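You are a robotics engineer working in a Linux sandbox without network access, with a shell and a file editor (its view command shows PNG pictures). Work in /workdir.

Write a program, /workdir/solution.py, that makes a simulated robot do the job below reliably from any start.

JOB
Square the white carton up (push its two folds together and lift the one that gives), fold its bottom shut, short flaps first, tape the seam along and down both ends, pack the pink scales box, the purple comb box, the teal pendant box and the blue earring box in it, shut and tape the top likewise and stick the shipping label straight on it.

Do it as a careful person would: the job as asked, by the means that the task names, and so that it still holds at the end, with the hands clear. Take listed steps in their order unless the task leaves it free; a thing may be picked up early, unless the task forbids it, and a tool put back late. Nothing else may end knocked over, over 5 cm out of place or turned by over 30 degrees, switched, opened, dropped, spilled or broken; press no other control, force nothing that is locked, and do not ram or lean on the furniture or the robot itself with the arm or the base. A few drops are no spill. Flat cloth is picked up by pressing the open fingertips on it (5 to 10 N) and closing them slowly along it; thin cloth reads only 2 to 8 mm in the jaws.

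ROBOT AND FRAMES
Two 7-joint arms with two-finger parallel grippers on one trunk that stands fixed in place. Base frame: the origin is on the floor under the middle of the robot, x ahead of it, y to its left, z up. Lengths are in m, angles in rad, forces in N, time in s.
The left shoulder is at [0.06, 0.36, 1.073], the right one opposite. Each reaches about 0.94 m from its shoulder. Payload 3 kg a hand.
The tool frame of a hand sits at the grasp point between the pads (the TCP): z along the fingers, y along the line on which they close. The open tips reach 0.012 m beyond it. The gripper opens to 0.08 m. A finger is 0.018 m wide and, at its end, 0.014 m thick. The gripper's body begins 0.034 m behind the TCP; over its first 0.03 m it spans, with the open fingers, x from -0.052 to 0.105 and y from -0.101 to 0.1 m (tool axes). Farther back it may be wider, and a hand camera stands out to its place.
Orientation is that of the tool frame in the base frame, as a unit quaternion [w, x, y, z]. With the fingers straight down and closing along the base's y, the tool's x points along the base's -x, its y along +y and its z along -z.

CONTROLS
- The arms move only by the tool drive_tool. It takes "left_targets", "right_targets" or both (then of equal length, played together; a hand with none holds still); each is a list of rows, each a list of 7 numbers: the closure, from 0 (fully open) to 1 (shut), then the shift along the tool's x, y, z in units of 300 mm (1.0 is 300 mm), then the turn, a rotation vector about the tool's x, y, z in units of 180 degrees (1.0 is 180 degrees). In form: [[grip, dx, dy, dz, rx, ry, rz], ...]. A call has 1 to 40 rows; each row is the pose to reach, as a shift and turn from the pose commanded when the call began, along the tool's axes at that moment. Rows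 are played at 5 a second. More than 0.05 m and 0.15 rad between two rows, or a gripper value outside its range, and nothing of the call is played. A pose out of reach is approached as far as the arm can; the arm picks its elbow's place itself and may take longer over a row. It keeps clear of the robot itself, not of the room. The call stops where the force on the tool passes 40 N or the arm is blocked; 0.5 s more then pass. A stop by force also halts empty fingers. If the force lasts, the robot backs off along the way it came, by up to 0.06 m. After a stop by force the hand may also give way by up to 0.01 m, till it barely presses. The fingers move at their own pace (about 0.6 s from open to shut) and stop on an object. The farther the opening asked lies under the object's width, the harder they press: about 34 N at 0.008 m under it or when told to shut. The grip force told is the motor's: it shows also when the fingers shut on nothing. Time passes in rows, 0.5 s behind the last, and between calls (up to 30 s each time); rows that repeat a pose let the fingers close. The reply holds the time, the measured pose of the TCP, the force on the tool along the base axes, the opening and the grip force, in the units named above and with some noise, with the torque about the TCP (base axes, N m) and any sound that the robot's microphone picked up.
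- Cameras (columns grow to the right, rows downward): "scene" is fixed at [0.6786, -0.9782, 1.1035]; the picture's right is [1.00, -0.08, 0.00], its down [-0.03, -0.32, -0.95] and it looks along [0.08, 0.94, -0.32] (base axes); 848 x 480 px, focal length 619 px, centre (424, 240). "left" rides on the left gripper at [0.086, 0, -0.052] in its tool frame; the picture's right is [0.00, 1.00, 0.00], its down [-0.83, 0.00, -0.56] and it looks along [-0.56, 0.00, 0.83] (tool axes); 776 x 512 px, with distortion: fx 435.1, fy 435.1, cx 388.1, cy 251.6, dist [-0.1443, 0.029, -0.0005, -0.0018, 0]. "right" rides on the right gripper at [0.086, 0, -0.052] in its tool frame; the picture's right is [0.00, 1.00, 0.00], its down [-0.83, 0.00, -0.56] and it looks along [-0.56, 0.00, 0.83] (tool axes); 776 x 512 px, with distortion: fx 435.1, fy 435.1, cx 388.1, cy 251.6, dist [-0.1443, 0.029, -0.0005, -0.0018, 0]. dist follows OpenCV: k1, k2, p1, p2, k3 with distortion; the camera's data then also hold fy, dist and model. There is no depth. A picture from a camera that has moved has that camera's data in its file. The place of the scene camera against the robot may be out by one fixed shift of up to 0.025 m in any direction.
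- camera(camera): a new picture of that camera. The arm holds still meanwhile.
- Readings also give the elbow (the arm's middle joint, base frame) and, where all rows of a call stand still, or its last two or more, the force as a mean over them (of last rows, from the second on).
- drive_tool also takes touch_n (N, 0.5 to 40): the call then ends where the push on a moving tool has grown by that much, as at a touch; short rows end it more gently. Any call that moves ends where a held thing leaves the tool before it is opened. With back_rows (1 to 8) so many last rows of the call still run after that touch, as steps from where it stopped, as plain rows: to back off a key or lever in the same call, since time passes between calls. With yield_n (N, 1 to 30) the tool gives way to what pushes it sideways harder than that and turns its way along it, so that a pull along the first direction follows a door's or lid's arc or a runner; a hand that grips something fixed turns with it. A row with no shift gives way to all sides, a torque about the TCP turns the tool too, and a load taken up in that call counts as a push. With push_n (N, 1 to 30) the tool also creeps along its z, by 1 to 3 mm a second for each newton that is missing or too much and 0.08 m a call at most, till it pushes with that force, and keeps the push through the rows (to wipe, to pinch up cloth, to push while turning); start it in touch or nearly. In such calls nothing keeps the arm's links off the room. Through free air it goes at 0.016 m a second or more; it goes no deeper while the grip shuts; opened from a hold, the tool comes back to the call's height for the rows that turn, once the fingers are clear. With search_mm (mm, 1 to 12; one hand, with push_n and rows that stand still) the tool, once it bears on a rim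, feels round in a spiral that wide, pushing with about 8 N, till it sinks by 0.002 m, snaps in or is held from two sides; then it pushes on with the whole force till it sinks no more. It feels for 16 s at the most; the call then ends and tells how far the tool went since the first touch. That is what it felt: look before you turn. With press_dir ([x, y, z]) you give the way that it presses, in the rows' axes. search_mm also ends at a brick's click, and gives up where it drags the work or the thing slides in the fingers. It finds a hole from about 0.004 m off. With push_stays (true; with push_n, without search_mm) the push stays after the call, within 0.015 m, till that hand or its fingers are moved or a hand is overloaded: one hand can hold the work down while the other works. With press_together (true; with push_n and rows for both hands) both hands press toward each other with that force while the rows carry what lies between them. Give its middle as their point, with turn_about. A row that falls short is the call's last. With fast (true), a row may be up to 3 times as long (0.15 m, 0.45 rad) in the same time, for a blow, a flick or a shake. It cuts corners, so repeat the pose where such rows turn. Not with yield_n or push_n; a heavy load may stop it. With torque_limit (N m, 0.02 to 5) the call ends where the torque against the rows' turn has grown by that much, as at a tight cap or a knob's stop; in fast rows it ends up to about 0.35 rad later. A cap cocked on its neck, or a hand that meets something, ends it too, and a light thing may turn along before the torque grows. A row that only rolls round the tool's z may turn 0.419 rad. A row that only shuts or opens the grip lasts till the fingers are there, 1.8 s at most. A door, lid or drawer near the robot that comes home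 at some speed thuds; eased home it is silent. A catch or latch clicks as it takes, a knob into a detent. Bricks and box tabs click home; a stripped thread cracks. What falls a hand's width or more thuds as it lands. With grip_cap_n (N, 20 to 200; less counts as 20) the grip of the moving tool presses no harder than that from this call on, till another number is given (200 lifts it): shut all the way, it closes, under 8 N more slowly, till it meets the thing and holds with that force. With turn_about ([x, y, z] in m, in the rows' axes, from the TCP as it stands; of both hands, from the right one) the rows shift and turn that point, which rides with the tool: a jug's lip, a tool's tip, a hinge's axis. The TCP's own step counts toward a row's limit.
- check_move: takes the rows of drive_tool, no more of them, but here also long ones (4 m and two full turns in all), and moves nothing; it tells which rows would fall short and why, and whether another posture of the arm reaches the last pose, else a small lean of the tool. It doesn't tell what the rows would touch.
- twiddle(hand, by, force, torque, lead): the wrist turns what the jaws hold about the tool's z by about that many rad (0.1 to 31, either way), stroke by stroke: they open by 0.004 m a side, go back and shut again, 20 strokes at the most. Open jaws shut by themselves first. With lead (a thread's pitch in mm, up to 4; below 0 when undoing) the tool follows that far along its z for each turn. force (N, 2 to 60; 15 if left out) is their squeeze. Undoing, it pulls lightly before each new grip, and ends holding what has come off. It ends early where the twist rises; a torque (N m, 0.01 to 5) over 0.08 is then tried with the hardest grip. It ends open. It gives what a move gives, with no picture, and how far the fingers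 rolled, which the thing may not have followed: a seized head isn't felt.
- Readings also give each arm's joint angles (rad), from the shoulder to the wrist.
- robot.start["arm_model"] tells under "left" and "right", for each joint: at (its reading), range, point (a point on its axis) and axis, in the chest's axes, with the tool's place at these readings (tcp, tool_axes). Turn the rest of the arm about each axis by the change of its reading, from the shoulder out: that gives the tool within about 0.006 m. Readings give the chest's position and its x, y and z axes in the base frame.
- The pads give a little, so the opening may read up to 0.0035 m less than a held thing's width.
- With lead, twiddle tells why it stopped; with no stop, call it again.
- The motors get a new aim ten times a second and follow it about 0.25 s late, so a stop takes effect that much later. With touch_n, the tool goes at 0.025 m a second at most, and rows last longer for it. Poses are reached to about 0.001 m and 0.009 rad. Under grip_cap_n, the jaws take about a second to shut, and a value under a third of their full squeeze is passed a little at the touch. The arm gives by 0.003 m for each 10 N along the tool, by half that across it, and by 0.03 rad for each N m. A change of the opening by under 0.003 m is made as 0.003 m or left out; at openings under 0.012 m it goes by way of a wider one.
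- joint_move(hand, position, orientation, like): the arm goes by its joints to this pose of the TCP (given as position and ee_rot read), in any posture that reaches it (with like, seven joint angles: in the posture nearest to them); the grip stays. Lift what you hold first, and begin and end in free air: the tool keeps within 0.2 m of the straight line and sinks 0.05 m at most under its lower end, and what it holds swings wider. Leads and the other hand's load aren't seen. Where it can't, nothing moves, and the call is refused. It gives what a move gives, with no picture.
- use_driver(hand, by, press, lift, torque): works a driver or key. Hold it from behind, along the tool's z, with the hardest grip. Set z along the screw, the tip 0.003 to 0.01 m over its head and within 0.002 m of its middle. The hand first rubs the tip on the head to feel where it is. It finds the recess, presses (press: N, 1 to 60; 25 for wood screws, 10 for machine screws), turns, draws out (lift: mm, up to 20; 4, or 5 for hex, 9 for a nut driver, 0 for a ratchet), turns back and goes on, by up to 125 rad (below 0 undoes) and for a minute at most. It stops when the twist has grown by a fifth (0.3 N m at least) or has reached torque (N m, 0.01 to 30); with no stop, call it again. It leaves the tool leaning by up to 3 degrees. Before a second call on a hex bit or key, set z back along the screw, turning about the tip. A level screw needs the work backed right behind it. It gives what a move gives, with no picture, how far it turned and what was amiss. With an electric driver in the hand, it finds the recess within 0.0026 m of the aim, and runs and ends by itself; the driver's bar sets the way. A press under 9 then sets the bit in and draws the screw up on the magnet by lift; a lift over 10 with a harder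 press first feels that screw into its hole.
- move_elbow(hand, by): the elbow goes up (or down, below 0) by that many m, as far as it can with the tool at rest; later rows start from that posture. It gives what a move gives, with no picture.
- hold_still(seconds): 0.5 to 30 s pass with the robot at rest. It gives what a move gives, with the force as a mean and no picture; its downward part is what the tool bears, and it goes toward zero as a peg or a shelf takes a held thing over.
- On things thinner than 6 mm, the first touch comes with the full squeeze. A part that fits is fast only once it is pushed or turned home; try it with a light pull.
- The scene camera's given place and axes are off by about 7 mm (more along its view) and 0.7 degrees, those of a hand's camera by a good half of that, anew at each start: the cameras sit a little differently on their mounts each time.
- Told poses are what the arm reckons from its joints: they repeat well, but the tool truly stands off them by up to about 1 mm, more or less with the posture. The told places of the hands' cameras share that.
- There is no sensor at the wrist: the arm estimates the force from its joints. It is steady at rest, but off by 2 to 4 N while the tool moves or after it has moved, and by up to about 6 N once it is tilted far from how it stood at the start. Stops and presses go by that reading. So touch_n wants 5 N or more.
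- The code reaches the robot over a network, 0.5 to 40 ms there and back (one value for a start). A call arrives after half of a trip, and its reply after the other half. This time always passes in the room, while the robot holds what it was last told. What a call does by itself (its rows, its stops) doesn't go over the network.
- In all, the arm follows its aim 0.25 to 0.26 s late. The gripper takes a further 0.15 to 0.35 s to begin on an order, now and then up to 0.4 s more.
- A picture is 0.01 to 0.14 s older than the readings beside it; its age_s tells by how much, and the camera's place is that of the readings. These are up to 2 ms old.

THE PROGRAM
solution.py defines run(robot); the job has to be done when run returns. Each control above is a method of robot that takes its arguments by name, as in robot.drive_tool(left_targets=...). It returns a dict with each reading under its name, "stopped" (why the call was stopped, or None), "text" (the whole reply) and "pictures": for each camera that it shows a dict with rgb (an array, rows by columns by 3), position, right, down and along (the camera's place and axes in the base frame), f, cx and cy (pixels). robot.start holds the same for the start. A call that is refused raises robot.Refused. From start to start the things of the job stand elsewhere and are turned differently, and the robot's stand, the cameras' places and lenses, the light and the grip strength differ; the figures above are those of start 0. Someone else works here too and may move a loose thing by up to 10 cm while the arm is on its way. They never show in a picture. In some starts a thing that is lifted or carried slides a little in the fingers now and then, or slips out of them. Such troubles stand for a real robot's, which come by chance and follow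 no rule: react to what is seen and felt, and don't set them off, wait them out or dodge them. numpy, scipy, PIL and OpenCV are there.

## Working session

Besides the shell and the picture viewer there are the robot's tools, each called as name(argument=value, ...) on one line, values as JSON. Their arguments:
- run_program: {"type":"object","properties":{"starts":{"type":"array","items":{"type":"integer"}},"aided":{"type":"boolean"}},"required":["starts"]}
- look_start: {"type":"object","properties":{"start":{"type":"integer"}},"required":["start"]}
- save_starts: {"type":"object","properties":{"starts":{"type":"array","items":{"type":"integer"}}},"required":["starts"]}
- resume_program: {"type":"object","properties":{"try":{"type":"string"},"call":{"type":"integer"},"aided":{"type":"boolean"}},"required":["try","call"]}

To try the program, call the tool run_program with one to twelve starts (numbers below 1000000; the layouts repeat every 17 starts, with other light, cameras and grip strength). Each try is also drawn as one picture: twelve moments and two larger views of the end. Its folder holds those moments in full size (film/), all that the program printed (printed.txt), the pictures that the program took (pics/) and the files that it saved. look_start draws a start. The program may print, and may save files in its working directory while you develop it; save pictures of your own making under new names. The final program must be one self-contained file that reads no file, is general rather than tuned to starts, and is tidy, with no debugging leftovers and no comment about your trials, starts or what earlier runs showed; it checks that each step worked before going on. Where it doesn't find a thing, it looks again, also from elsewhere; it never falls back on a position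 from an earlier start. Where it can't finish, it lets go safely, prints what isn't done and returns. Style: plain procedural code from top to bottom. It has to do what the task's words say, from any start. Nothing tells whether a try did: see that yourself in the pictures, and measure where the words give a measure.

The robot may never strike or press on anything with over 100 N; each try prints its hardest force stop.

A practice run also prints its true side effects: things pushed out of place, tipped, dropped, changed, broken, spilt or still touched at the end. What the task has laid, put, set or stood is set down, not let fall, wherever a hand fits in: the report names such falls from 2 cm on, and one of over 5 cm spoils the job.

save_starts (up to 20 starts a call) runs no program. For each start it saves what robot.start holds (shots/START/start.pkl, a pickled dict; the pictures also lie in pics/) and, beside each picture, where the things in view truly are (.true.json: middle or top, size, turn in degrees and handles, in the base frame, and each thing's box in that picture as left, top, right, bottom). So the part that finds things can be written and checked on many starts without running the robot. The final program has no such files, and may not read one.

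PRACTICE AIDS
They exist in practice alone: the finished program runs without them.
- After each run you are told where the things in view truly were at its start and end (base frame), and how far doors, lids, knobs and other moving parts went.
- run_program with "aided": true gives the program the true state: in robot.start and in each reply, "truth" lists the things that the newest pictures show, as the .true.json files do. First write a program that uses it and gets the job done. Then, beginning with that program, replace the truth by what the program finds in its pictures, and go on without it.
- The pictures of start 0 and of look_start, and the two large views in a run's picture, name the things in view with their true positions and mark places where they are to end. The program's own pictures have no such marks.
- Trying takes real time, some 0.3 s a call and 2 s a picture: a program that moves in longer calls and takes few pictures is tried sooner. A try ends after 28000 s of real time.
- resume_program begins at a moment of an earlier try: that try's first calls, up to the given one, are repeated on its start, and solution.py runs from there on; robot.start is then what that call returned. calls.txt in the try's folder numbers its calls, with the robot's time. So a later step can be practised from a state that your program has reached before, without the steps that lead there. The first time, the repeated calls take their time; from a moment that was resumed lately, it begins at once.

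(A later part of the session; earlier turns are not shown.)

```bash
cd /workdir; cat src/c_vis.py src/d_things.py
```

```text
# ---------------------------------------------------------------- seeing

CAMERA = pose([0.0864, 0, -0.0522], rot(Y, -34.22) @ rot(Z, 90))
# Each hue begins at one colour and is full at another; colours are log(red / green), log(blue / green).
HUES = {"pink": ((0.09, 0.04), (0.23, 0.1)), "purple": ((0.105, 0.16), (0.27, 0.42)),
        "teal": ((0.12, -0.28), (-0.16, -0.19)), "blue": ((-0.08, 0.115), (-0.21, 0.3)),
        "brown": ((0.1, -0.2), (0.22, -0.44))}


def project(view, points):
    """The pixels (column, row) of points in the base frame; NaN behind the camera or far outside."""
    p = (points - view["eye"][:3, 3]) @ view["eye"][:3, :3]
    depth = np.where(p[..., 2] > 0.01, p[..., 2], np.nan)
    x, y = p[..., 0] / depth, p[..., 1] / depth
    r2 = x * x + y * y
    k1, k2, p1, p2, k3 = view["dist"]
    k = np.where(r2 < 2.0, 1 + r2 * (k1 + r2 * (k2 + r2 * k3)), np.nan)
    return (view["cx"] + view["f"] * (x * k + 2 * p1 * x * y + p2 * (r2 + 2 * x * x)),
            view["cy"] + view["fy"] * (y * k + 2 * p2 * x * y + p1 * (r2 + 2 * y * y)))


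def sample(view, layer, points):
    """A layer's values at the points; NaN outside the picture and behind the fingers."""
    u, v = np.nan_to_num(project(view, points), nan=-9.0)
    return map_coordinates(view[layer], [v, u], order=1, cval=np.nan)


def make_view(picture, opening, camera):
    """Turns a hand camera's picture into one layer per colour. The fingers' grey, as first seen, is the white."""
    view = {k: picture[k] for k in ("f", "fy", "cx", "cy", "dist")}
    told = pose(picture["position"], np.column_stack([picture[k] for k in ("right", "down", "along")]))
    view["tool"] = tool = told @ inv(CAMERA)
    view["eye"] = tool @ camera["mount"] @ CAMERA
    r, g, b = np.log(cv2.GaussianBlur(picture["rgb"].astype(np.float32), (0, 0), 0.8) + 4).transpose(2, 0, 1)
    view.update(red=r - g, yellow=b - g, light=g)
    greys = apply(tool, [[0.0096, side * (opening / 2 + y), z] for side in (1, -1)
                         for y in (0.0105, 0.0115, 0.0125) for z in (-0.003, 0, 0.003)])
    u, v, light = (view[k] - camera.setdefault(k, np.nanmedian(sample(view, k, greys)))
                   for k in ("red", "yellow", "light"))
    fingers = np.zeros(g.shape, np.uint8)
    for side in (1, -1):
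        corners = [[x, side * (opening / 2 + y), z] for x in (-0.011, 0.012)
                   for y, z in ((-0.002, 0.012), (0.016, 0.012), (-0.002, -0.04), (0.032, -0.03))]
        pixels = np.column_stack(project(view, apply(tool, corners)))
        cv2.fillConvexPoly(fingers, cv2.convexHull(np.int32(pixels[np.isfinite(pixels[:, 0])])), 1)
    hidden = np.where(fingers > 0, np.nan, 0)
    grey = np.clip(2 - np.hypot(u - 0.03, v + 0.04) / 0.1, 0, 1)
    view["pad"] = np.clip(np.median(g) + 0.3 - g, 0, 1)
    view["black"] = np.clip(-0.3 - light, 0, 0.7) / 0.7 + hidden
    view["white"] = grey * np.clip(light + 1.2, 0, 0.6) / 0.6 + hidden
    view["paper"] = grey * np.clip(light + 0.7, 0, 0.7) / 0.7 + hidden
    for name, (begin, full) in HUES.items():
        (a, b), du, dv = np.subtract(full, begin), u - begin[0], v - begin[1]
        view[name] = np.clip((du * a + dv * b - 1.5 * abs(du * b - dv * a)) / (a * a + b * b), 0, 1) + hidden
    return view


def prism(colour, corners, bottom, top, spacing=0.008):
    """An upright prism as points on its edges, each with the normals of the two faces that meet there."""
    a = np.array([[x, y, 0.0] for x, y in corners])
    b = np.roll(a, -1, axis=0)
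    normals = [unit(np.cross(q - p, Z)) for p, q in zip(a, b)]
    points = []
    for i, (p, q) in enumerate(zip(a, b)):
        for start, end, other in ((p + top * Z, q + top * Z, Z), (p + bottom * Z, q + bottom * Z, -Z),
                                  (p + bottom * Z, p + top * Z, normals[i - 1])):
            n = round(norm(end - start) / spacing)
            points += [(start + (k + 0.5) / n * (end - start), normals[i], other) for k in range(n)]
    return (colour, *np.array(points).transpose(1, 0, 2))


def block(colour, size, middle=(0, 0, 0), spacing=0.008):
    (x, y, z), (a, b, c) = middle, np.asarray(size) / 2
    return prism(colour, [(x - a, y - b), (x + a, y - b), (x + a, y + b), (x - a, y + b)], z - c, z + c, spacing)


def drum(colour, x, y, radius, bottom, top):
    angles = np.linspace(0, 2 * np.pi, 20, endpoint=False)
    return prism(colour, np.column_stack([x + radius * np.cos(angles), y + radius * np.sin(angles)]), bottom, top,
                 min(0.008, radius / 2))


def contrast(views, model, poses, reach):
    """For each pose, from 0 to 1: how much of the model's colour ends just at its outline."""
    R, t = poses[:, :3, :3], poses[:, None, :3, 3]
    total = seen = outline = 0
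    for view in views:
        eye = (view["eye"][:3, 3] - t) @ R
        for colour, points, first, second in model:
            rim = (((eye - points) * first).sum(2) > 0) != (((eye - points) * second).sum(2) > 0)
            out = reach * (first + second) / (1 + (first * second).sum(1, keepdims=True))
            inside, outside = (sample(view, colour, p @ R.transpose(0, 2, 1) + t) for p in (points - out, points + out))
            valid = rim & np.isfinite(inside - outside)
            total = total + np.where(valid, inside - outside, 0).sum(1)
            seen, outline = seen + valid.sum(1), outline + rim.sum(1)
    return total / np.maximum(seen, 0.6 * outline / len(views))


def refine(views, model, T, reach, free=(0, 1, 5)):
    """The pose near T whose outline fits best, and how well. free: shifts along and turns about T's axes."""
    lever = max(norm(part[1], axis=1).max() for part in model)

    def moved(values):
        change = np.zeros(6)
        change[list(free)] = values
        return T @ pose(change[:3], Rotation.from_rotvec(change[3:] / lever).as_matrix())

    fine = max(0.0003, 0.003 * min(norm(view["eye"][:3, 3] - T[:3, 3]) for view in views))
    best = np.zeros(len(free))
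    for reach in np.geomspace(reach, fine, 4):
        simplex = best + reach * np.vstack([np.zeros(len(free)), np.eye(len(free))])
        best = minimize(lambda v: -sum(contrast(views, model, moved(v)[None], reach * s)[0] for s in (0.5, 1)), best,
                        method="Nelder-Mead",
                        options=dict(initial_simplex=simplex, xatol=reach / 12, fatol=1, maxfev=60 * len(free))).x
    return moved(best), contrast(views, model, moved(best)[None], 2 * fine)[0]


def search(views, model, middle, radius, yaws, step):
    """The best upright pose of the model within radius of middle, and how well it fits."""
    colour, points = model[0][:2]
    anchor = points.mean(0)
    offsets = np.arange(-radius, radius + 1e-6, step)
    spots = np.array([middle + x * X + y * Y + anchor[2] * Z for x in offsets for y in offsets])
    patch = np.array([[x, y, 0] for x in (-1, 0, 1) for y in (-1, 0, 1)]) * step * 1.5
    filled = np.max([np.nan_to_num(sample(view, colour, spots[:, None] + patch)).mean(1) for view in views], axis=0)
    spots = spots[(filled > 0.3) | (norm((spots - middle)[:, :2], axis=1) < 2 * step)]
    turns = [rot(Z, yaw) for yaw in yaws]
    poses = np.array([pose(spot - R @ anchor, R) for spot in spots for R in turns])
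    thinned = [(part[0], *(a[::max(1, len(a) // 80)] for a in part[1:])) for part in model]
    scores = np.concatenate([contrast(views, thinned, poses[i:i + 2000], step) for i in range(0, len(poses), 2000)])
    fits = []
    for _ in range(3):
        T = poses[scores.argmax()]
        fits.append(refine(views, model, T, step))
        scores[(norm(poses[:, :3, 3] - T[:3, 3], axis=1) < 2.5 * step) & (poses[:, :3, 0] @ T[:3, 0] > 0.9)] = -1
    return max(fits, key=lambda fit: fit[1])


def calibrate(pictures, opening):
    """Finds how a hand's camera sits on its mount from the edges of the dark finger pads."""
    camera = {"mount": np.eye(4)}
    views = [make_view(picture, opening, camera) for picture in pictures]
    view = dict(views[0], pad=np.min([view["pad"] for view in views], axis=0))
    edges = [(np.multiply([x, opening / 2 + y, z], [1, side, 1]), first, second)
             for side in (1, -1) for k in np.linspace(0, 1, 6)
             for x, y, z, first, second in ((0.0096, 0.003 + 0.004 * k, 0.0094, X, Z),
                                            (-0.008, 0.001 + 0.005 * k, -0.0056, -X, -Z),
                                            (0.0096, 0.0091, 0.012 * k - 0.0046, X, side * Y),
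                                            (0.013 * k - 0.0062, 0.0083, -0.0056, -Z, side * Y))]
    pads = [("pad", *np.array(edges).transpose(1, 0, 2))]
    steps = np.arange(-0.0135, 0.014, 0.0015)
    poses = np.array([view["tool"] @ pose([x, y, z]) for x in steps for y in steps for z in steps])
    seen, _ = refine([view], pads, poses[contrast([view], pads, poses, 0.0015).argmax()], 0.0015, (0, 1, 2, 3))
    camera = {"mount": inv(seen) @ view["tool"]}
    make_view(pictures[0], opening, camera)
    return camera


# ---------------------------------------------------------------- the things on the table

TABLE = 0.74  # height of the table top
BOXES = {"pink": (0.1, 0.055, 0.032), "purple": (0.11, 0.05, 0.024), "teal": (0.07, 0.05, 0.028),
         "blue": (0.055, 0.05, 0.03)}

# The carton's lowest and highest corner at each stage, from the middle of its walls.
SHAPES = {"flat": ([-0.136, -0.207, -0.007], [0.136, 0.207, 0.003]),
          "lying": ([-0.136, -0.0888, -0.1235], [0.136, 0.0888, 0.1235]),
          "standing": ([-0.1235, -0.0888, -0.136], [0.1235, 0.0888, 0.136]),
          "bottom up": ([-0.1235, -0.0888, -0.136], [0.1235, 0.0888, 0.0535]),
          "on end": ([-0.136, -0.0888, -0.1235], [0.0535, 0.0888, 0.1235]),
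          "open": ([-0.1235, -0.0888, -0.052], [0.1235, 0.0888, 0.136]),
          "shut": ([-0.1235, -0.0888, -0.052], [0.1235, 0.0888, 0.0535])}

# What each thing looks like, and the room it takes as blocks (lowest and highest corner), in its own frame.
models = {name: [block(name, size)] for name, size in BOXES.items()}
models["gun"] = [drum("teal", 0.0345, 0.0092, 0.0365, 0.0259, 0.026),
                 block("teal", (0.121, 0.019, 0.032), (-0.092, -0.017, 0), 0.006)]
models["label"] = [block("paper", (0.114, 0.076, 0.0002), spacing=0.004),
                   block("black", (0.118, 0.12, 0.075), (0.03, 0, -0.0375), 0.016)]
solids = {name: [(-np.array(size) / 2, np.array(size) / 2)] for name, size in BOXES.items()}
solids["gun"] = [([-0.153, -0.028, -0.029], [-0.03, -0.005, 0.017]), ([-0.035, -0.045, -0.029], [0.09, 0.03, 0.029]),
                 ([-0.002, 0.03, -0.029], [0.074, 0.063, 0.029]), ([0.09, -0.063, -0.029], [0.154, 0.03, 0.029])]
solids["label"] = [([-0.03, -0.06, -0.075], [0.09, 0.06, 0.002]), ([-0.057, -0.04, -0.004], [-0.03, 0.04, 0.002])]

things = {}  # the poses of the things that are on the table
cameras = {}


def look(hand):
    ask("camera", camera=hand)
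    return make_view(latest["pictures"][hand], width(hand), cameras[hand])


def see(name, views, radius=0.13):
    """Looks for a thing around its last place. Notes its pose and returns True if it is there."""
    last = things[name]
    spread, step = {"gun": (180, 0.008), "label": (60, 0.008), "carton": (45, 0.012)}.get(name, (90, 0.008))
    found, fit = search(views, models[name], last[:3, 3], radius, yaw_of(last) + np.arange(-spread, spread, 9), step)
    if fit > 0.45:
        things[name] = found
    return fit > 0.45


def locate(name, hand, height=0.98):
    """Finds a thing from above its last place, else from places along the table."""
    x, y = things[name][:2, 3]
    spots = [(min(x - 0.02 - 0.8 * (height - 0.98), 0.74), y, height, 0.13)] + [(0.56, y + dy, 1.1, 0.45) for dy in (0, 0.18, -0.18)]
    for x, y, z, radius in spots:
        spot = pose([x, y, z], axes())
        if reachable(hand, spot):
            travel(height, **{hand: spot})
            view = look(hand)
            if see(name, [view], radius):
                return view
    raise Trouble(f"the {name} {'box ' * (name in BOXES)}is not to be seen")


def shape_carton(stage, T):
    """Notes the carton's stage and place. Flaps are narrower than their walls; those on top are left out."""
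    low, high = np.array(SHAPES[stage])
    colour, points, first, second = block("white", high - low, (low + high) / 2)
    along, up, top = {"flat": (1, 0, 1), "lying": (2, 0, 0.11), "on end": (2, 0, 0.11)}.get(stage, (0, 2, 0.048))
    points[abs(points[:, up]) > 0.054, along] *= 1 - 0.004 / high[along]
    if stage == "flat":  # it gapes a little toward its right fold
        points[:, 2] -= 0.02 * points[:, 1] * (points[:, 2] > -0.006)
    keep = points[:, 2] < top
    models["carton"] = [(colour, points[keep], first[keep], second[keep])]
    solids["carton"] = [(low, high)]
    things["carton"] = at_height(T, TABLE - low[2])


def locate_carton():
    """Both hands stand off at the erect carton's sides and look at it."""
    for height, lean, radius in ((0.93, 85, 0.12), (1.05, 68, 0.25)):
        x, y = things["carton"][:2, 3]
        spots = {hand: pose([x, min(y + side * 0.28, 0.17), height], axes(side * 90, lean)) for hand, side in SIDE.items()}
        tuck_elbow(spots["left"])
        travel(0, **spots)
        views = [look(hand) for hand in HANDS]
        rough, _ = search(views, models["carton"], things["carton"][:3, 3], radius, np.arange(-45, 45, 9), 0.012)
        (left, left_fit), (right, right_fit) = (refine([view], models["carton"], rough, 0.01) for view in views)
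        if min(left_fit, right_fit) > 0.4 and close(left, right, 0.035, 8):
            things["carton"] = between(left, right, 0.5)
            return things["carton"]
    raise Trouble("the carton does not have the shape it should")


def survey():
    """Calibrates the hand cameras and finds everything on the table."""
    pictures = {hand: [latest["pictures"][hand]] for hand in HANDS}
    for x, left, right in ((0.55, 0.3, -0.5), (0.62, 0.12, -0.26)):
        move(pose([x, left, 1.08], axes()), pose([x, right, 1.08], axes()), rest=1)
        for hand in HANDS:
            ask("camera", camera=hand)
            pictures[hand].append(latest["pictures"][hand])
    views = {}
    for hand in HANDS:
        cameras[hand] = calibrate(pictures[hand], width(hand))
        views[hand] = [make_view(picture, width(hand), cameras[hand]) for picture in pictures[hand][1:]]
    shape_carton("flat", placed(0.7, -0.2, 0))
    things["gun"] = placed(0.75, -0.5, TABLE + 0.029)
    things["label"] = placed(0.8, 0.15, TABLE + 0.075)
    things.update({name: placed(0.72, 0.2, TABLE + size[2] / 2) for name, size in BOXES.items()})
    for name in things:
        hand = "right" if name in ("carton", "gun") else "left"
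        if not see(name, views[hand], 0.3):
            locate(name, hand, 1.05)


# ---------------------------------------------------------------- keeping clear

def cloud(blocks, spacing=0.012):
    """Points that fill blocks."""
    return np.concatenate([np.stack(np.meshgrid(*[np.linspace(a, b, int((b - a) / spacing) + 2) for a, b in zip(*corners)]),
                                    axis=-1).reshape(-1, 3) for corners in blocks])


BODY = np.concatenate([cloud([([-0.025, -0.102, -0.11], [0.025, 0.102, -0.036]),
                              ([-0.052, -0.02, -0.098], [-0.025, 0.02, -0.058]),
                              ([0.025, -0.015, -0.072], [0.108, 0.015, -0.034])]),
                       cloud([([-0.045, -0.045, -0.22], [0.045, 0.045, -0.11])], 0.025)])
FINGER = cloud([([-0.009, 0, -0.015], [0.009, 0.014, 0.012]), ([-0.01, 0, -0.036], [0.01, 0.026, -0.018])])


def hand_points(T, opening):
    finger = FINGER + opening / 2 * Y
    return apply(T, np.concatenate([BODY, finger, finger * [1, -1, 1]]))


def obstacles(*names):
    return [(things[name], low, high) for name in names for low, high in solids[name]]


def others(name):
    """All that stands on the table but one thing, and the board at the table's far side."""
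    return obstacles(*(other for other in things if other != name)) + [(np.eye(4), [0.96, -0.45, 0], [2, 0.1, 2])]


def gap(points, blocks):
    """The least distance of points from blocks; below 0 where they reach into one."""
    least = np.inf
    for T, low, high in blocks:
        local = (points - T[:3, 3]) @ T[:3, :3]
        outside = np.maximum(low - local, local - high)
        least = min(least, (norm(np.maximum(outside, 0), axis=1) + np.minimum(outside.max(1), 0)).min())
    return least
```

```bash
cd /workdir; cat src/e_boxes.py src/f_carton.py; cat dev/hooks.py
```

```text
# ---------------------------------------------------------------- the boxes

WORK = placed(0.645, -0.138, 0)  # where the erect carton stands: both hands reach all round it
CARRY = 0.98  # a height at which a held box passes over the open flaps

# The hand fits into the carton only across its middle, 0.028 m to one side, so the boxes are stacked there. For each:
# that side, where its middle goes across the carton, how high its bottom is, and how far above that it is held.
STACK = {"pink": (1, 0, 0.004, 0.023), "purple": (1, 0, 0.036, 0.016),
         "teal": (-1, -0.036, 0.06, 0.016), "blue": (1, 0.036, 0.06, 0.016)}


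def box_grasp(name, B, blocks, room=0.006):
    """The grasp with the most room for the left hand on a box at B, or None. The wrist keeps off the open flaps."""
    side, across, _, hold = STACK[name]
    best = None
    for yaw in yaw_of(B) + np.arange(-360, 361, 180):
        T = tips([*B[:2, 3], TABLE + hold], axes(yaw), (0.028 - side * across, 0, 0))
        if -170 < yaw < 70 and T[1, 3] > WORK[1, 3] + 0.23 and reachable("left", T) and reachable("left", at_height(T, CARRY)):
            free = min(gap(hand_points(T, BOXES[name][1] + 0.016), blocks), 0.02 - abs(yaw - 60 * side) * 1e-5)
            if free > room:
                best, room = T, free
    return best


def drag_path(name, keep_out, to_grasp):
    """Tool poses that slide a box under two fingertips out of keep_out and, if asked, to where it can be grasped."""
    B, blocks, outline = things[name], others(name), cloud(solids[name])
    x, y, z = B[:3, 3]
    length, _, height = BOXES[name]

    def is_free(T):
        points = hand_points(T, 0.02)
        return (-170 < np.degrees(to_numbers(T)[5]) < 70 and reachable("left", T)
                and min(gap(points, blocks), points[:, 2].min() - TABLE) > 0.008)

    spots = [(tilt, tips(apply(B, [end * (length / 2 - 0.022), 0, height / 2]), axes(yaw, lean) @ rot(X, tilt),
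                         (-0.009 * np.sign(lean), 0.024 * np.sign(tilt), 0.012)))
             for lean, tilt in ((0, 0), (-15, 0), (20, 0), (-30, 0), (0, -15), (0, 15), (-25, -15), (-25, 15))
             for end in (0, -1, 1) for yaw in (0, -30, 30, -60, 60, -90, -120)]
    spots = [(tilt, T) for tilt, T in spots if is_free(T) and is_free(raised(T, 0.05))]
    shifts = np.arange(-0.2, 0.201, 0.02)
    changes = sorted(((dx, dy, turn) for dx in shifts for dy in shifts for turn in range(-60, 61, 30)),
                     key=lambda change: np.hypot(*change[:2]) + abs(change[2]) / 1500)
    room = min(0.005, gap(apply(B, outline), blocks) - 0.001)
    for dx, dy, turn in changes:
        goal = placed(x + dx, y + dy, z, yaw_of(B) + turn)
        if x + dx < min(x, 0.62) or y + dy > max(y, 0.32) or gap(apply(goal, outline), blocks + keep_out) < 0.012:
            continue
        slides = [between(B, goal, share) for share in np.linspace(0, 1, 9)]
        if all(gap(apply(T, outline), blocks) > room for T in slides) and (
                not to_grasp or box_grasp(name, goal, blocks + keep_out, 0.012) is not None):
            for tilt, spot in spots:  # a tilted hand bears with one finger, which cannot turn the box
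                path = [T @ inv(B) @ spot for T in slides]
                if not (tilt and turn) and all(map(is_free, path[::-1])):
                    return path
    return None


def next_drag(name, keep_out, to_grasp):
    """The box to slide, and its path: the given box if it can go, else the nearest one that can make way for it."""
    for wanted in sorted({True, to_grasp}, reverse=True):
        path = drag_path(name, keep_out, wanted)
        if path:
            return name, path
    around = [(pose(things[name][:3, 3]), [-0.11, -0.2, -1], [0.11, 0.16, 0.005])]
    for other in sorted(set(BOXES) & set(things) - {name}, key=lambda other: norm((things[other] - things[name])[:2, 3])):
        path = gap(apply(things[other], cloud(solids[other])), around) < 0 and drag_path(other, keep_out + around, False)
        if path:
            return other, path
    raise Trouble(f"there is no room to take the {name} box")


def hover(name, hand, T, height):
    """Goes to T and looks again. True if the thing is still about where it was."""
    before = things[name]
    travel(height, **{hand: T})
    if see(name, [look(hand)]):
        return close(before, things[name], 0.008, 8)
    move(**{hand: at_height(T, height)})
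    locate(name, hand, height)
    return False


def drag_box(name, path):
    before = things[name]
    grip(left=0.02)
    if not hover(name, "left", raised(path[0], 0.04), CARRY):
        return
    path = [pose(things[name][:3, 3] - before[:3, 3]) @ T for T in path]
    move(left=raised(path[0], 0.01), step=0.01, touch_n=6)
    if move(left=raised(path[0], -0.006), step=0.002, touch_n=5):
        height = aims["left"][2, 3] - 0.0025
        move(left=[at_height(T, height) for T in path], step=0.008, turn=0.06, rest=1)
        things[name] = path[-1] @ inv(path[0]) @ things[name]
    move(left=raised(aims["left"], 0.05))
    locate(name, "left")


def clear_boxes(keep_out):
    """Slides the boxes out of the given blocks."""
    for _ in range(12):
        gaps = {name: gap(apply(things[name], cloud(solids[name])), keep_out) for name in BOXES}
        name = min(gaps, key=gaps.get)
        if gaps[name] > 0:
            return
        drag_box(*next_drag(name, keep_out, False))
    raise Trouble("the boxes are in the carton's way")


def pick_box(name):
    view = locate(name, "left")
    for other in set(BOXES) & set(things) - {name}:
        see(other, [view])
    for _ in range(10):
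        grasp = box_grasp(name, things[name], others(name))
        if grasp is None:
            drag_box(*next_drag(name, [], True))
            continue
        before = things[name]
        grip(left=BOXES[name][1] + 0.016)
        if not hover(name, "left", raised(grasp, 0.045), CARRY):
            continue
        grasp = things[name] @ inv(before) @ grasp
        move(left=raised(grasp, 0.035))
        if not move(left=grasp, step=0.004, rest=1, touch_n=6):
            grip(left=0, grip_cap_n=20)
            if abs(width("left") - BOXES[name][1]) < 0.007:
                return
            grip(left=0.07)
        locate(name, "left")
    raise Trouble(f"the {name} box could not be grasped")


def stow_box(name):
    """Carries the held box into the carton and sets it on the stack. Down on the floor, a tilt keeps the wrist clear."""
    side, _, bottom, hold = STACK[name]
    tilt = 7 if bottom < 0.01 else 0
    K, R = at_height(things["carton"], TABLE), rot(Y, tilt) @ axes(side * 90)
    travel(CARRY, left=at_height(K @ pose(0.028 * Y, R), CARRY))
    for _ in range(4):
        place = K @ pose([-0.001 * tilt, side * 0.028, bottom + hold + 0.0004 * tilt], R)
        move(left=at_height(place, CARRY - 0.02), rest=1)
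        if not move(left=raised(place, 0.012), step=0.005, touch_n=9) or aims["left"][2, 3] < TABLE + 0.11:
            break
        # The camera is the first part to come down on a flap's edge; the hand's back meets the other flap later.
        K = K @ pose(0.005 * (-side if aims["left"][2, 3] > TABLE + 0.148 else side) * Y)
    else:
        raise Trouble("the hand does not fit into the carton")
    if aims["left"][2, 3] < place[2, 3] + 0.014:
        move(left=at_height(place, TABLE + 0.028), step=0.002, touch_n=5)
    grip(left=BOXES[name][1] + 0.012)
    move(left=at_height(place, CARRY - 0.02), step=0.02)


def in_carton(name):
    """Looks into the open carton from above for a box's colour."""
    K = things["carton"]
    travel(CARRY - 0.02, left=at_height(K, CARRY) @ pose([0, 0, 0], axes(90 * STACK[name][0])))
    spots = apply(K, cloud([([-0.11, -0.075, 0], [0.11, 0.075, 0])], 0.005))
    return np.nansum(sample(look("left"), name, spots) > 0.5) > 30


def pack_boxes():
    true_up("open")
    park("right")
    for name in BOXES:
        for _ in range(6):
            try:
                pick_box(name)
                stow_box(name)
            except Slipped:
                grip(left=BOXES[name][1] + 0.012)
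            things[name] = placed(*aims["left"][:2, 3], TABLE + BOXES[name][2] / 2)
            if in_carton(name):
                break
        else:
            raise Trouble(f"the {name} box could not be packed")
        del things[name]


# ---------------------------------------------------------------- squaring and turning the carton

def at_folds(F, left, right, leans=(8, 8), depths=(0.008, 0.008)):
    """Both hands' poses with the fingers' inner edges, so far from their tips, at points (y, z) over the table."""
    return [at_height(F, TABLE) @ tips([0, *point], axes(side * 90, lean), (0.009, 0, 0.012 - depth))
            for side, point, lean, depth in zip((1, -1), (left, right), leans, depths)]


def squeeze():
    return (force("left")[1] - force("right")[1]) / 2


def locate_flat():
    y = things["carton"][1, 3]
    travel(1, **{hand: pose([0.6, y + side * 0.19, 1], axes()) for hand, side in SIDE.items()})
    if not see("carton", [look(hand) for hand in HANDS]):
        park("left")
        locate("carton", "right", 1.08)


def lay_out():
    """Slides the flat carton, and any box in its way, so that there is room at both folds and at the work place."""
    fixed, outline = obstacles("gun", "label"), cloud(solids["carton"], 0.02)

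    def worth(F):
        hands = np.concatenate([hand_points(T, 0.05) for T in at_folds(F, (0.216, 0.01), (-0.216, 0.01))])
        points = np.concatenate([hands, apply(F, outline)])
        crowding = sum(max(F[1, 3] + 0.3 - things[name][1, 3], 0) for name in BOXES)
        return min(gap(points, fixed), 0.015) - 0.02 * crowding - 0.01 * abs(F[1, 3] - WORK[1, 3]) - 0.0005 * abs(yaw_of(F))

    for _ in range(4):
        F = things["carton"]
        goal = max((placed(WORK[0, 3], y, F[2, 3], yaw) for y in np.arange(-0.33, -0.1, 0.005) for yaw in (0, -5, 5)), key=worth)
        clear_boxes([(goal, [-0.145, -0.21, -1], [0.145, 0.212, 0.01]), (goal, [-0.05, 0, -1], [0.05, 0.245, 0.01]),
                     (WORK, [-0.14, -0.1, 0], [0.24, 0.105, 0.93])])
        if close(F, goal, 0.008, 3):
            return
        grip(0.004, 0.004)
        pair = [tips(apply(F, [-0.02, side * 0.155, 0.011]), rot(Y, -12) @ axes(side * 58)) for side in (1, -1)]
        travel(0.92, left=raised(pair[0], 0.07), right=raised(pair[1], 0.07))
        for hand, T in zip(HANDS, pair):
            move(**{hand: raised(T, 0.008)}, step=0.006, touch_n=8)
            move(**{hand: raised(aims[hand], -0.02)}, step=0.002, touch_n=5)
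        pair = [raised(aims[hand], -0.003) for hand in HANDS]
        move_both([pair] + [[between(F, goal, share) @ inv(F) @ T for T in pair] for share in np.linspace(0.1, 1, 10)],
                  step=0.006, turn=0.04, rest=1)
        things["carton"] = goal
        locate_flat()
    raise Trouble("the flat carton could not be laid out")


# While the carton opens, its bottom corner stays on the table and both folds rise. Each line gives:
# the slope of the long and of the short wall, the hands' leans, how far along its wall each hand is,
# how deep below the fingertips each bears, how far the corner has slid, and the slack at each hand.
OPENING = np.array([[0, 0, 8, 8, 0.24, 0.17, 0.008, 0.008, 0, 0],
                    [0, 10, 8, 8, 0.24, 0.17, 0.008, 0.008, 0, 0],
                    [0, 30, 15, 8, 0.24, 0.17, 0.008, 0.008, 0, 0.002],
                    [15, 40, 25, 8, 0.24, 0.17, 0.008, 0.008, 0.015, 0.003],
                    [26, 54, 38, 15, 0.24, 0.17, 0.008, 0.008, 0.05, 0.002],
                    [34, 66, 52, 25, 0.24, 0.17, 0.008, 0.008, 0.09, 0.003],
                    [45, 72, 65, 40, 0.235, 0.17, 0.004, 0.004, 0.13, 0.004],
                    [57, 75, 75, 58, 0.225, 0.165, 0, 0, 0.13, 0.004],
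                    [68, 45, 78, 58, 0.225, 0.165, 0, 0, 0.13, 0.004],
                    [70, 20, 78, 52, 0.225, 0.165, 0, 0, 0.13, 0.004]])


def heading(degrees):
    return np.array([np.cos(np.radians(degrees)), np.sin(np.radians(degrees))])


def open_tube(F, half):
    """From fingers that press both folds, half apart from F: opens the carton past square and leaves it lying."""
    def pair(long, short, left_lean, right_lean, left, right, left_depth, right_depth, slid, slack):
        corner = np.array([half - 0.24 + slid, 0.009])
        return at_folds(F, corner + left * heading(long) + [slack, 0],
                        corner + (right + 2 * half - 0.41) * heading(180 - short) - [slack, 0],
                        (left_lean, right_lean), (left_depth, right_depth))

    def follow(lines):
        move_both([pair(*line) for a, b in zip(lines, lines[1:]) for line in np.linspace(a, b, 13)[1:]], rest=2)

    def upright(slope, slack):
        left = np.array([half - 0.106, 0.009]) + 0.225 * heading(slope)
        return at_folds(F, left, left + (0.1775 + slack) * heading(slope + 90), (85, 85), (0, 0))

    follow(OPENING[:8])
    inward = 0.012 * unit(aims["right"][:3, 3] - aims["left"][:3, 3])
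    move(pose(inward) @ aims["left"], pose(-inward) @ aims["right"], step=0.0015, touch_n=6)
    ask("hold_still", seconds=4)
    follow(OPENING[7:])
    move(right=pose(-0.03 * Y) @ aims["right"], step=0.005)
    move(right=upright(90, 0.03)[1])
    move(left=[upright(slope, 0)[0] for slope in np.linspace(70, 90, 11)], rest=2)
    move(right=upright(90, -0.001)[1], step=0.005, rest=2)
    move(*(pose(0.03 * side * Y) @ aims[hand] for hand, side in SIDE.items()), step=0.005, rest=2)
    shape_carton("lying", F @ pose([0, half - 0.1945, 0]))


def press_folds():
    """Brings the fingers against both folds of the flat carton. Returns its pose and the folds' distance from its middle."""
    for _ in range(4):
        lay_out()
        F = things["carton"]
        grip(0.05, 0.05)
        left, right = at_folds(F, (0.215, 0.07), (-0.215, 0.07))
        tuck_elbow(left)
        travel(0.95, left=left, right=right)
        see("carton", [look(hand) for hand in HANDS])
        if close(F, things["carton"], 0.012, 4):
            if not (move(*at_folds(F, (0.215, 0.025), (-0.215, 0.025)), step=0.015, touch_n=8)
                    or move(*at_folds(F, (0.215, 0.01), (-0.215, 0.01)), step=0.004, rest=2, touch_n=8)):
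                for half in np.arange(0.209, 0.194, -0.002):
                    move(*at_folds(F, (half, 0.01), (-half, 0.01)), rest=2)
                    if squeeze() > 7:
                        return F, half
        locate_flat()
    raise Trouble("the fingers do not meet the carton's folds")


def square_up():
    F, half = press_folds()
    open_tube(F, half)
    locate_carton()
    carry_carton("standing", WORK, 90, (0.05, 0), 90, 0.07)


def carry_carton(stage, goal, pitch, hold, lean, opening):
    """Presses the long walls between both hands and moves the carton to goal, just over the table, pitching it forward.

    stage is what it then is; hold (x, z) and lean say where and how the fingers then bear on it.
    """
    K, corners = things["carton"], cloud([SHAPES[stage]], 1)

    def pair(share, half, lift):
        T = between(K, goal, share) @ pose([0, 0, 0], rot(Y, pitch * (share - 1)))
        T = raised(T, TABLE + lift - apply(T, corners)[:, 2].min())
        return [T @ tips([hold[0], side * half, hold[1]], axes(side * 90, lean), (0.009 * (lean < 90), 0, 0.012))
                for side in (1, -1)]

    grip(opening, opening)
    move_both([pair(0, 0.15, 0.05), pair(0, 0.125, 0)])
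    move(*pair(0, 0.096, 0), step=0.008, rest=2)
    for half in np.arange(0.087, 0.08, -0.001):
        move(*pair(0, half, 0.003), step=0.002, rest=2)
        if squeeze() > 8:
            break
    else:
        raise Trouble("the fingers do not meet the carton's walls")
    move_both([pair(share, half, 0.005) for share in np.linspace(0, 1, 25)], step=0.012, rest=2)
    move(*pair(1, half, 0.002), step=0.003, rest=1)
    move(*pair(1, 0.11, 0.002), step=0.005, rest=1)
    move(*pair(1, 0.15, 0.05))
    shape_carton(stage, goal)


def true_up(stage):
    """Finds the carton and, where need be, moves it back to the work place. Returns its pose."""
    for _ in range(4):
        K = locate_carton()
        if close(at_height(K, 0), WORK, 0.008, 2.5):
            return K
        carry_carton(stage, WORK, 0, (0, 0.044), 77, 0.07)
    raise Trouble("the carton does not stay in its place")


def turn_over():
    shape_carton("bottom up", things["carton"])
    locate_carton()
    carry_carton("on end", pose(0.055 * X) @ WORK, 90, (0.02, 0.015), 90, 0.03)
    locate_carton()
    carry_carton("open", WORK, 90, (0.022, 0.044), 77, 0.07)


# ---------------------------------------------------------------- folding

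def fold_short_flaps(C):
    """Bends both end flaps far in, each with one finger of an open hand, so that they stay flat. C: between the creases."""
    def pair(inward, z, lean, pitch):
        return [C @ tips([end * (0.1218 - inward), 0, z], rot(Y, -pitch * (end > 0)) @ axes(-90 * end, lean), (0, -0.054, 0.012))
                for end in (-1, 1)]

    grip(0.08, 0.08)
    move(C @ pose([-0.18, 0.15, 0.15], axes(90, 30)), C @ pose([0.12, -0.16, 0.15], axes(-90, 30)))
    move(*pair(-0.015, 0.115, 20, 25))
    move(*pair(-0.015, 0.072, 20, 22), step=0.01)
    move_both([pair(0.005, 0.072, 20, 20), pair(0.02, 0.069, 20, 18), pair(0.032, 0.062, 20, 16), pair(0.042, 0.045, 20, 14),
               pair(0.042, 0.02, 18, 10)], step=0.005, rest=1)
    blocked = move_both([pair(0.04, 0, 16, 5), pair(0.038, -0.036, 15, 0), pair(0.027, -0.037, 15, 0)],
                        step=0.003, rest=3, touch_n=25)
    move_both([pair(0.038, -0.025, 15, 0), pair(0.04, 0.02, 16, 5), pair(0.042, 0.1, 20, 12)], step=0.008)
    move(C @ pose([-0.15, 0.14, 0.13], axes(90, 40)), C @ pose([0.1, -0.14, 0.13], axes(-90, 40)))
    return not blocked


def fold_long_flaps(C):
    """Bends both long flaps down flat and lets them spring back half way. False if they jam."""
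    def pair(angle, off):
        radius, lean = 0.065 - angle * 0.0001, 65 - 0.1 * max(angle - 45, 0)
        y, z = [0.0868, 0.001] + radius * heading(90 + angle) + (0.0108 + off) * heading(angle)
        return [C @ tips([-0.025 * side, side * y, z], axes(side * 90, lean), (0, 0, 0.005)) for side in (1, -1)]

    grip(0.05, 0.05)
    move_both([pair(0, 0.03), pair(0, 0.008)], rest=1)
    reached = 0
    for angle in (45, 90):
        if move_both([pair(a, 0) for a in np.linspace(reached, angle, 12)], rest=3, touch_n=20):
            break
        reached = angle
    move_both([pair(a, 0.003) for a in np.linspace(reached, 0, 12)])
    return reached == 90


def fold_flaps(stage):
    for _ in range(3):
        C = raised(true_up(stage), 0.0505)
        if fold_short_flaps(C) and fold_long_flaps(C):
            return
    raise Trouble("the flaps do not fold down")


# ======================= development hooks =======================
import sys, json, pickle, glob, time, traceback
LOG = open("log.txt", "w"); CK = open("ck.pkl", "wb"); D = {"n": 0, "calls": 0, "T": {}, "last": {}}
NAMES = {"pink": "pink scales box", "purple": "purple comb box", "teal": "teal pendant box", "blue": "blue earring box", "gun": "teal tape gun", "label": "shipping label"}
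def log(*a): print(*a, file=LOG, flush=True)
def where():
    f = sys._getframe(2); out = []
    while f and f.f_code.co_name != "run":
        if f.f_code.co_name not in ("ask", "drive", "move", "move_both", "<listcomp>", "<lambda>", "<dictcomp>", "<genexpr>", "_ask", "_see", "_look", "_wrapped"): out.append(f)
        f = f.f_back
    return "/".join(g.f_code.co_name for g in out[:2][::-1]) + ":%d" % (out[0].f_lineno if out else 0)
def carton_text(T):
    c = T.get("white carton")
    return "" if not c else "C%s y%s t%s %s" % (c["centre"], c["yaw"], c["tilt"], " ".join("%s=%d" % ("".join(w[0].upper() if w == "back" else w[0] for w in k.split()[2:4]), round(t["now"])) for k, t in sorted(T.items()) if "now" in t and abs(t["now"]) > 1.5 and k.split()[2:4] not in (["back", "wall"], ["right", "wall"])))
def truth_changes():
    T = D["T"] = {t["name"]: t for t in latest.get("truth") or []}; out = []
    now = {"carton": carton_text(T), **{k: "%s%s y%s t%s" % (k, T[n]["centre"], T[n]["yaw"], T[n]["tilt"]) for k, n in NAMES.items() if n in T}}
    for k, s in now.items():
        if s and D["last"].get(k) != s: out.append(s); D["last"][k] = s
    return "; ".join(out).replace(", ", " ").replace(" 0.", " .").replace("[0.", "[.").replace("-0.", "-.")
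_ask0, _see0, _look0 = ask, see, look
def _ask(control, **a):
    D["calls"] += 1
    try: _ask0(control, **a)
    except Trouble as e: log("REFUSED", where(), e); raise
    ch = truth_changes()
    if control != "camera":
        hs = [h for h in HANDS if h + "_targets" in a] or HANDS
        extra = [l[:140] for l in latest["text"].split("\n") if not l.startswith(("left_", "right_", "chest", "t:", "truth", "left joints", "right joints")) and l.strip()]
        extra = ["TOUCH" if "as much as was asked" in l else l for l in extra]
        log("%d t%.0f %s" % (D["calls"], latest["t"], where()), *["%s%s F%s w%.0f e%.0f,%.0f" % (h[0], np.round(np.array(latest[h + "_position"]) * 1000).astype(int).tolist(), np.round(force(h)).astype(int).tolist(), width(h) * 1000, latest[h + "_elbow"][1] * 100, latest[h + "_elbow"][2] * 100) for h in hs], *extra)
    if ch: log("     =", ch)
def _see(name, views, radius=0.13):
    t0 = time.process_time(); ok = _see0(name, views, radius); T = things[name]; t = D["T"].get(NAMES.get(name)); err = ""
    if t: err = "err %s %.0f" % (np.round((T[:3, 3] - t["centre"]) * 1000).astype(int), (yaw_of(T) - t["yaw"] + 45) % 90 - 45)
    log("   see", name, ok, "%.2f" % D.get("fit", 0), T[:2, 3].round(4), "%.1f" % yaw_of(T), err, "%.1fs" % (time.process_time() - t0))
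    return ok
_search0 = search
def search(*a):
    r = _search0(*a); D["fit"] = r[1]; return r
def snap(cam, tag=""):
    ask("camera", camera=cam); keep(cam, tag)
def keep(cam, tag):
    D["n"] += 1; p = latest["pictures"][cam]; nm = "v%03d_%s_%s" % (D["n"], cam, tag)
    cv2.imwrite(nm + ".png", p["rgb"][..., ::-1])
    json.dump({**{k: np.asarray(v).tolist() for k, v in p.items() if k != "rgb"}, "truth": latest.get("truth"), "hands": {h: tool(h).tolist() for h in HANDS}, "opening": width(cam) if cam in HANDS else 0, "things": {k: v.tolist() for k, v in things.items()}, "camera": {k: np.asarray(v).tolist() for k, v in cameras.get(cam, {}).items()}}, open(nm + ".json", "w"))
    log("   pic", nm)
def _look(hand):
    v = _look0(hand); keep(hand, where().split("/")[-1].split(":")[0]); return v
_lc0 = locate_carton
def locate_carton():
    K = _lc0(); T = D["T"]; log("   carton seen", K[:2, 3].round(4), "%.1f" % yaw_of(K)); return K
_sh0 = see_handle
def see_handle():
    r = _sh0(); g = D["T"].get("teal tape gun"); log("   handle", (r[0][:3, 3] * 1000).round(), r[0][2, 0].round(3), "plate %.0f" % (r[1] * 1000), g and (apply(inv(tool("right")), g["centre"]) * 1000).round()); return r
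ask, see, look = _ask, _see, _look
STATE = ("aims", "jaws", "things", "cameras", "models", "solids")
def run(robot):
    latest.update(robot.start, robot=robot); first = 0; t0 = time.time()
    for hand in HANDS: aims[hand], jaws[hand] = tool(hand), 0.08
    if latest["t"] > 0:
        best = None
        for f in sorted(glob.glob("/workdir/runs/*/ck.pkl")):
            with open(f, "rb") as fh:
                while True:
                    try: e = pickle.load(fh)
                    except Exception: break
                    if abs(e["t"] - latest["t"]) < 20 and np.abs(np.array(e["at"]) - [latest[h + "_position"] for h in HANDS]).max() < 0.002 and (best is None or abs(e["t"] - latest["t"]) <= abs(best["t"] - latest["t"])): best = e
        first = best["step"]; D["calls"] = best["calls"]
        for k in STATE:
            if k in best: globals()[k].update(best[k])
    for number, (name, step) in list(enumerate(STEPS))[first:LAST]:
        pickle.dump({"step": number, "t": latest["t"], "calls": D["calls"], "at": [latest[h + "_position"] for h in HANDS], **{k: globals()[k] for k in STATE}}, CK); CK.flush()
        log("#### STEP %d %s at call %d t%.0f real %.0f" % (number, name, D["calls"], latest["t"], time.time() - t0))
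        try:
            if number and SCENE: snap("scene", "step%d" % number)
            step()
        except Trouble as trouble:
            log("TROUBLE", trouble, [(f.name, f.lineno) for f in traceback.extract_tb(trouble.__traceback__)][1:]); log([latest[h + "_joint angles"] for h in HANDS], [latest[h + "_elbow"] for h in HANDS]); print("TROUBLE", name, trouble)
            snap("scene", "trouble"); snap("left", "trouble"); snap("right", "trouble"); return
    snap("scene", "end"); log("DONE real %.0f" % (time.time() - t0))
```

View /workdir/dev/m.jpg

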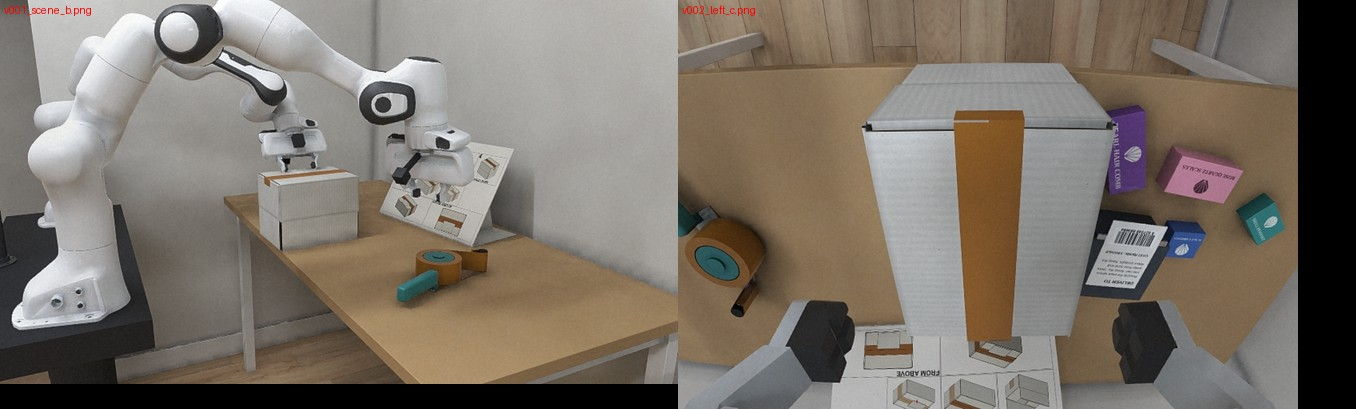

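View /workdir/runs/070_start8/v003_left_d.png

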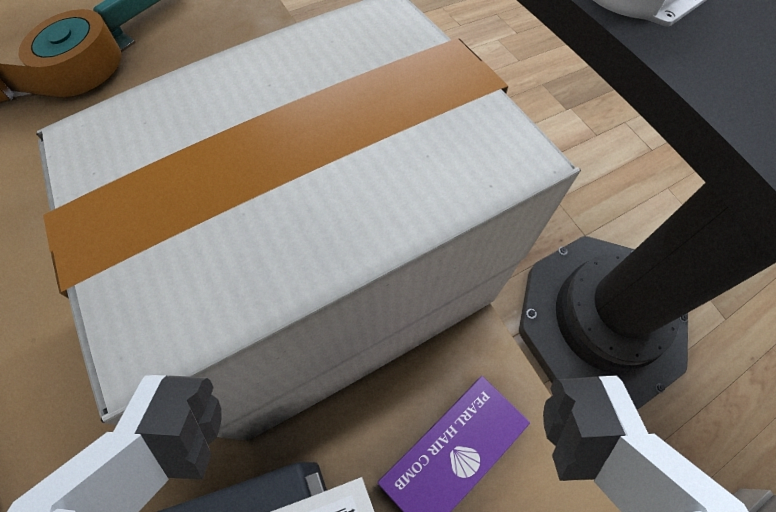

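```bash
cd /workdir; ls runs/070_start8 runs/070_start8/film; grep -n "   S" runs/070_start8/log.txt | cut -c1-200
```

```text
runs/070_start8:
calls.txt
ck.pkl
film
film.png
log.txt
pics
printed.txt
solution.py
v001_scene_b.json
v001_scene_b.png
v002_left_c.json
v002_left_c.png
v003_left_d.json
v003_left_d.png

runs/070_start8/film:
00_312s.png
01_331s.png
02_331s.png
03_351s.png
04_351s.png
05_369s.png
06_369s.png
07_391s.png
08_391s.png
09_408s.png
10_408s.png
11_420s.png
2:      S [0.146, -0.05, 2.0] None [-0.3, -4.1] 0.29 0.0221 []
4:      S [0.154, -0.05, 2.0] None [-0.9, -4.5] 0.25 0.0221 []
6:      S tap -0.05 0.015 0.02 ['rip']
8:      S [0.154, -0.028, 2.0] None [0.5, -5.3] 0.21 0.0221 []
10:      S tap -0.028 0.015 0.02 ['rip']
12:      S [0.154, -0.006, 2.0] None [-0.6, -4.6] 0.29 0.0221 []
14:      S tap -0.006 0.015 0.02 []
16:      S [0.118, 0.009, 15.25] None [1.6, -1.4] 0.03 0.0221 ['rip']
18:      S [0.112, 0.007, 15.0] None [2.5, 3.7] -0.14 0.0221 []
20:      S [0.07, 0.007, 15.0] None [2.2, 4.1] -0.02 0.0221 ['rip', 'rip']
26:      S [0.0, 0.006, 35.0] None [1.3, -0.6] 0.06 0.0224 ['rip', 'rip', 'rip']
28:      S [-0.06, 0.006, 42.0] None [1.5, 0.5] -0.03 0.0224 ['rip', 'rip']
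30:      S [-0.12, 0.006, 48.0] None [1.3, 0.7] -0.21 0.0224 ['rip', 'rip']
32:      S [-0.138, -0.008, 54.0] None [0.4, -3.1] 0.47 0.0221 []
34:      S [-0.15, -0.008, 56.0] None [1.4, -4.2] 0.4 0.0221 []
36:      S tap -0.008 0.015 0.015 ['rip']
38:      S [-0.15, -0.034, 56.0] None [1.2, -3.7] 0.53 0.0231 []
40:      S tap -0.034 0.015 0.015 []
42:      S [-0.15, -0.034, 56.0] None [1.8, -5.1] 0.61 0.0234 []
44:      S tap -0.034 0.015 0.015 []
46:      S [-0.15, -0.034, 56.0] None [0.0, -3.8] 0.43 0.0238 []
48:      S tap -0.034 0.015 0.015 []
50:      S [-0.15, -0.06, 56.0] None [0.9, -3.8] 0.48 0.0238 []
52:      S tap -0.06 0.015 0.015 []
54:      S [-0.15, -0.06, 56.0] None [2.0, -3.9] 0.43 0.0238 []
56:      S tap -0.06 0.015 0.015 []
58:      S [-0.15, -0.06, 56.0] None [1.1, -4.9] 0.49 0.0238 []
60:      S tap -0.06 0.015 0.015 []
62:      S [-0.144, -0.06, 45.0] None [0.8, -4.0] 0.46 0.0238 []
64:      S [-0.144, -0.06, 40.0] None [-0.1, -3.4] 0.46 0.0238 []
66:      S [-0.136, -0.06, 40.0] None [0.0, -3.9] 0.4 0.0238 []
68:      S [-0.132, -0.06, 40.0] None [-0.4, -5.1] 0.39 0.0238 []
70:      S [-0.128, -0.06, 40.0] None [-5.5, -1.7] 0.58 0.0238 []
72:      S [-0.124, -0.06, 40.0] None [-9.8, 0.7] 0.91 0.0238 []
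```

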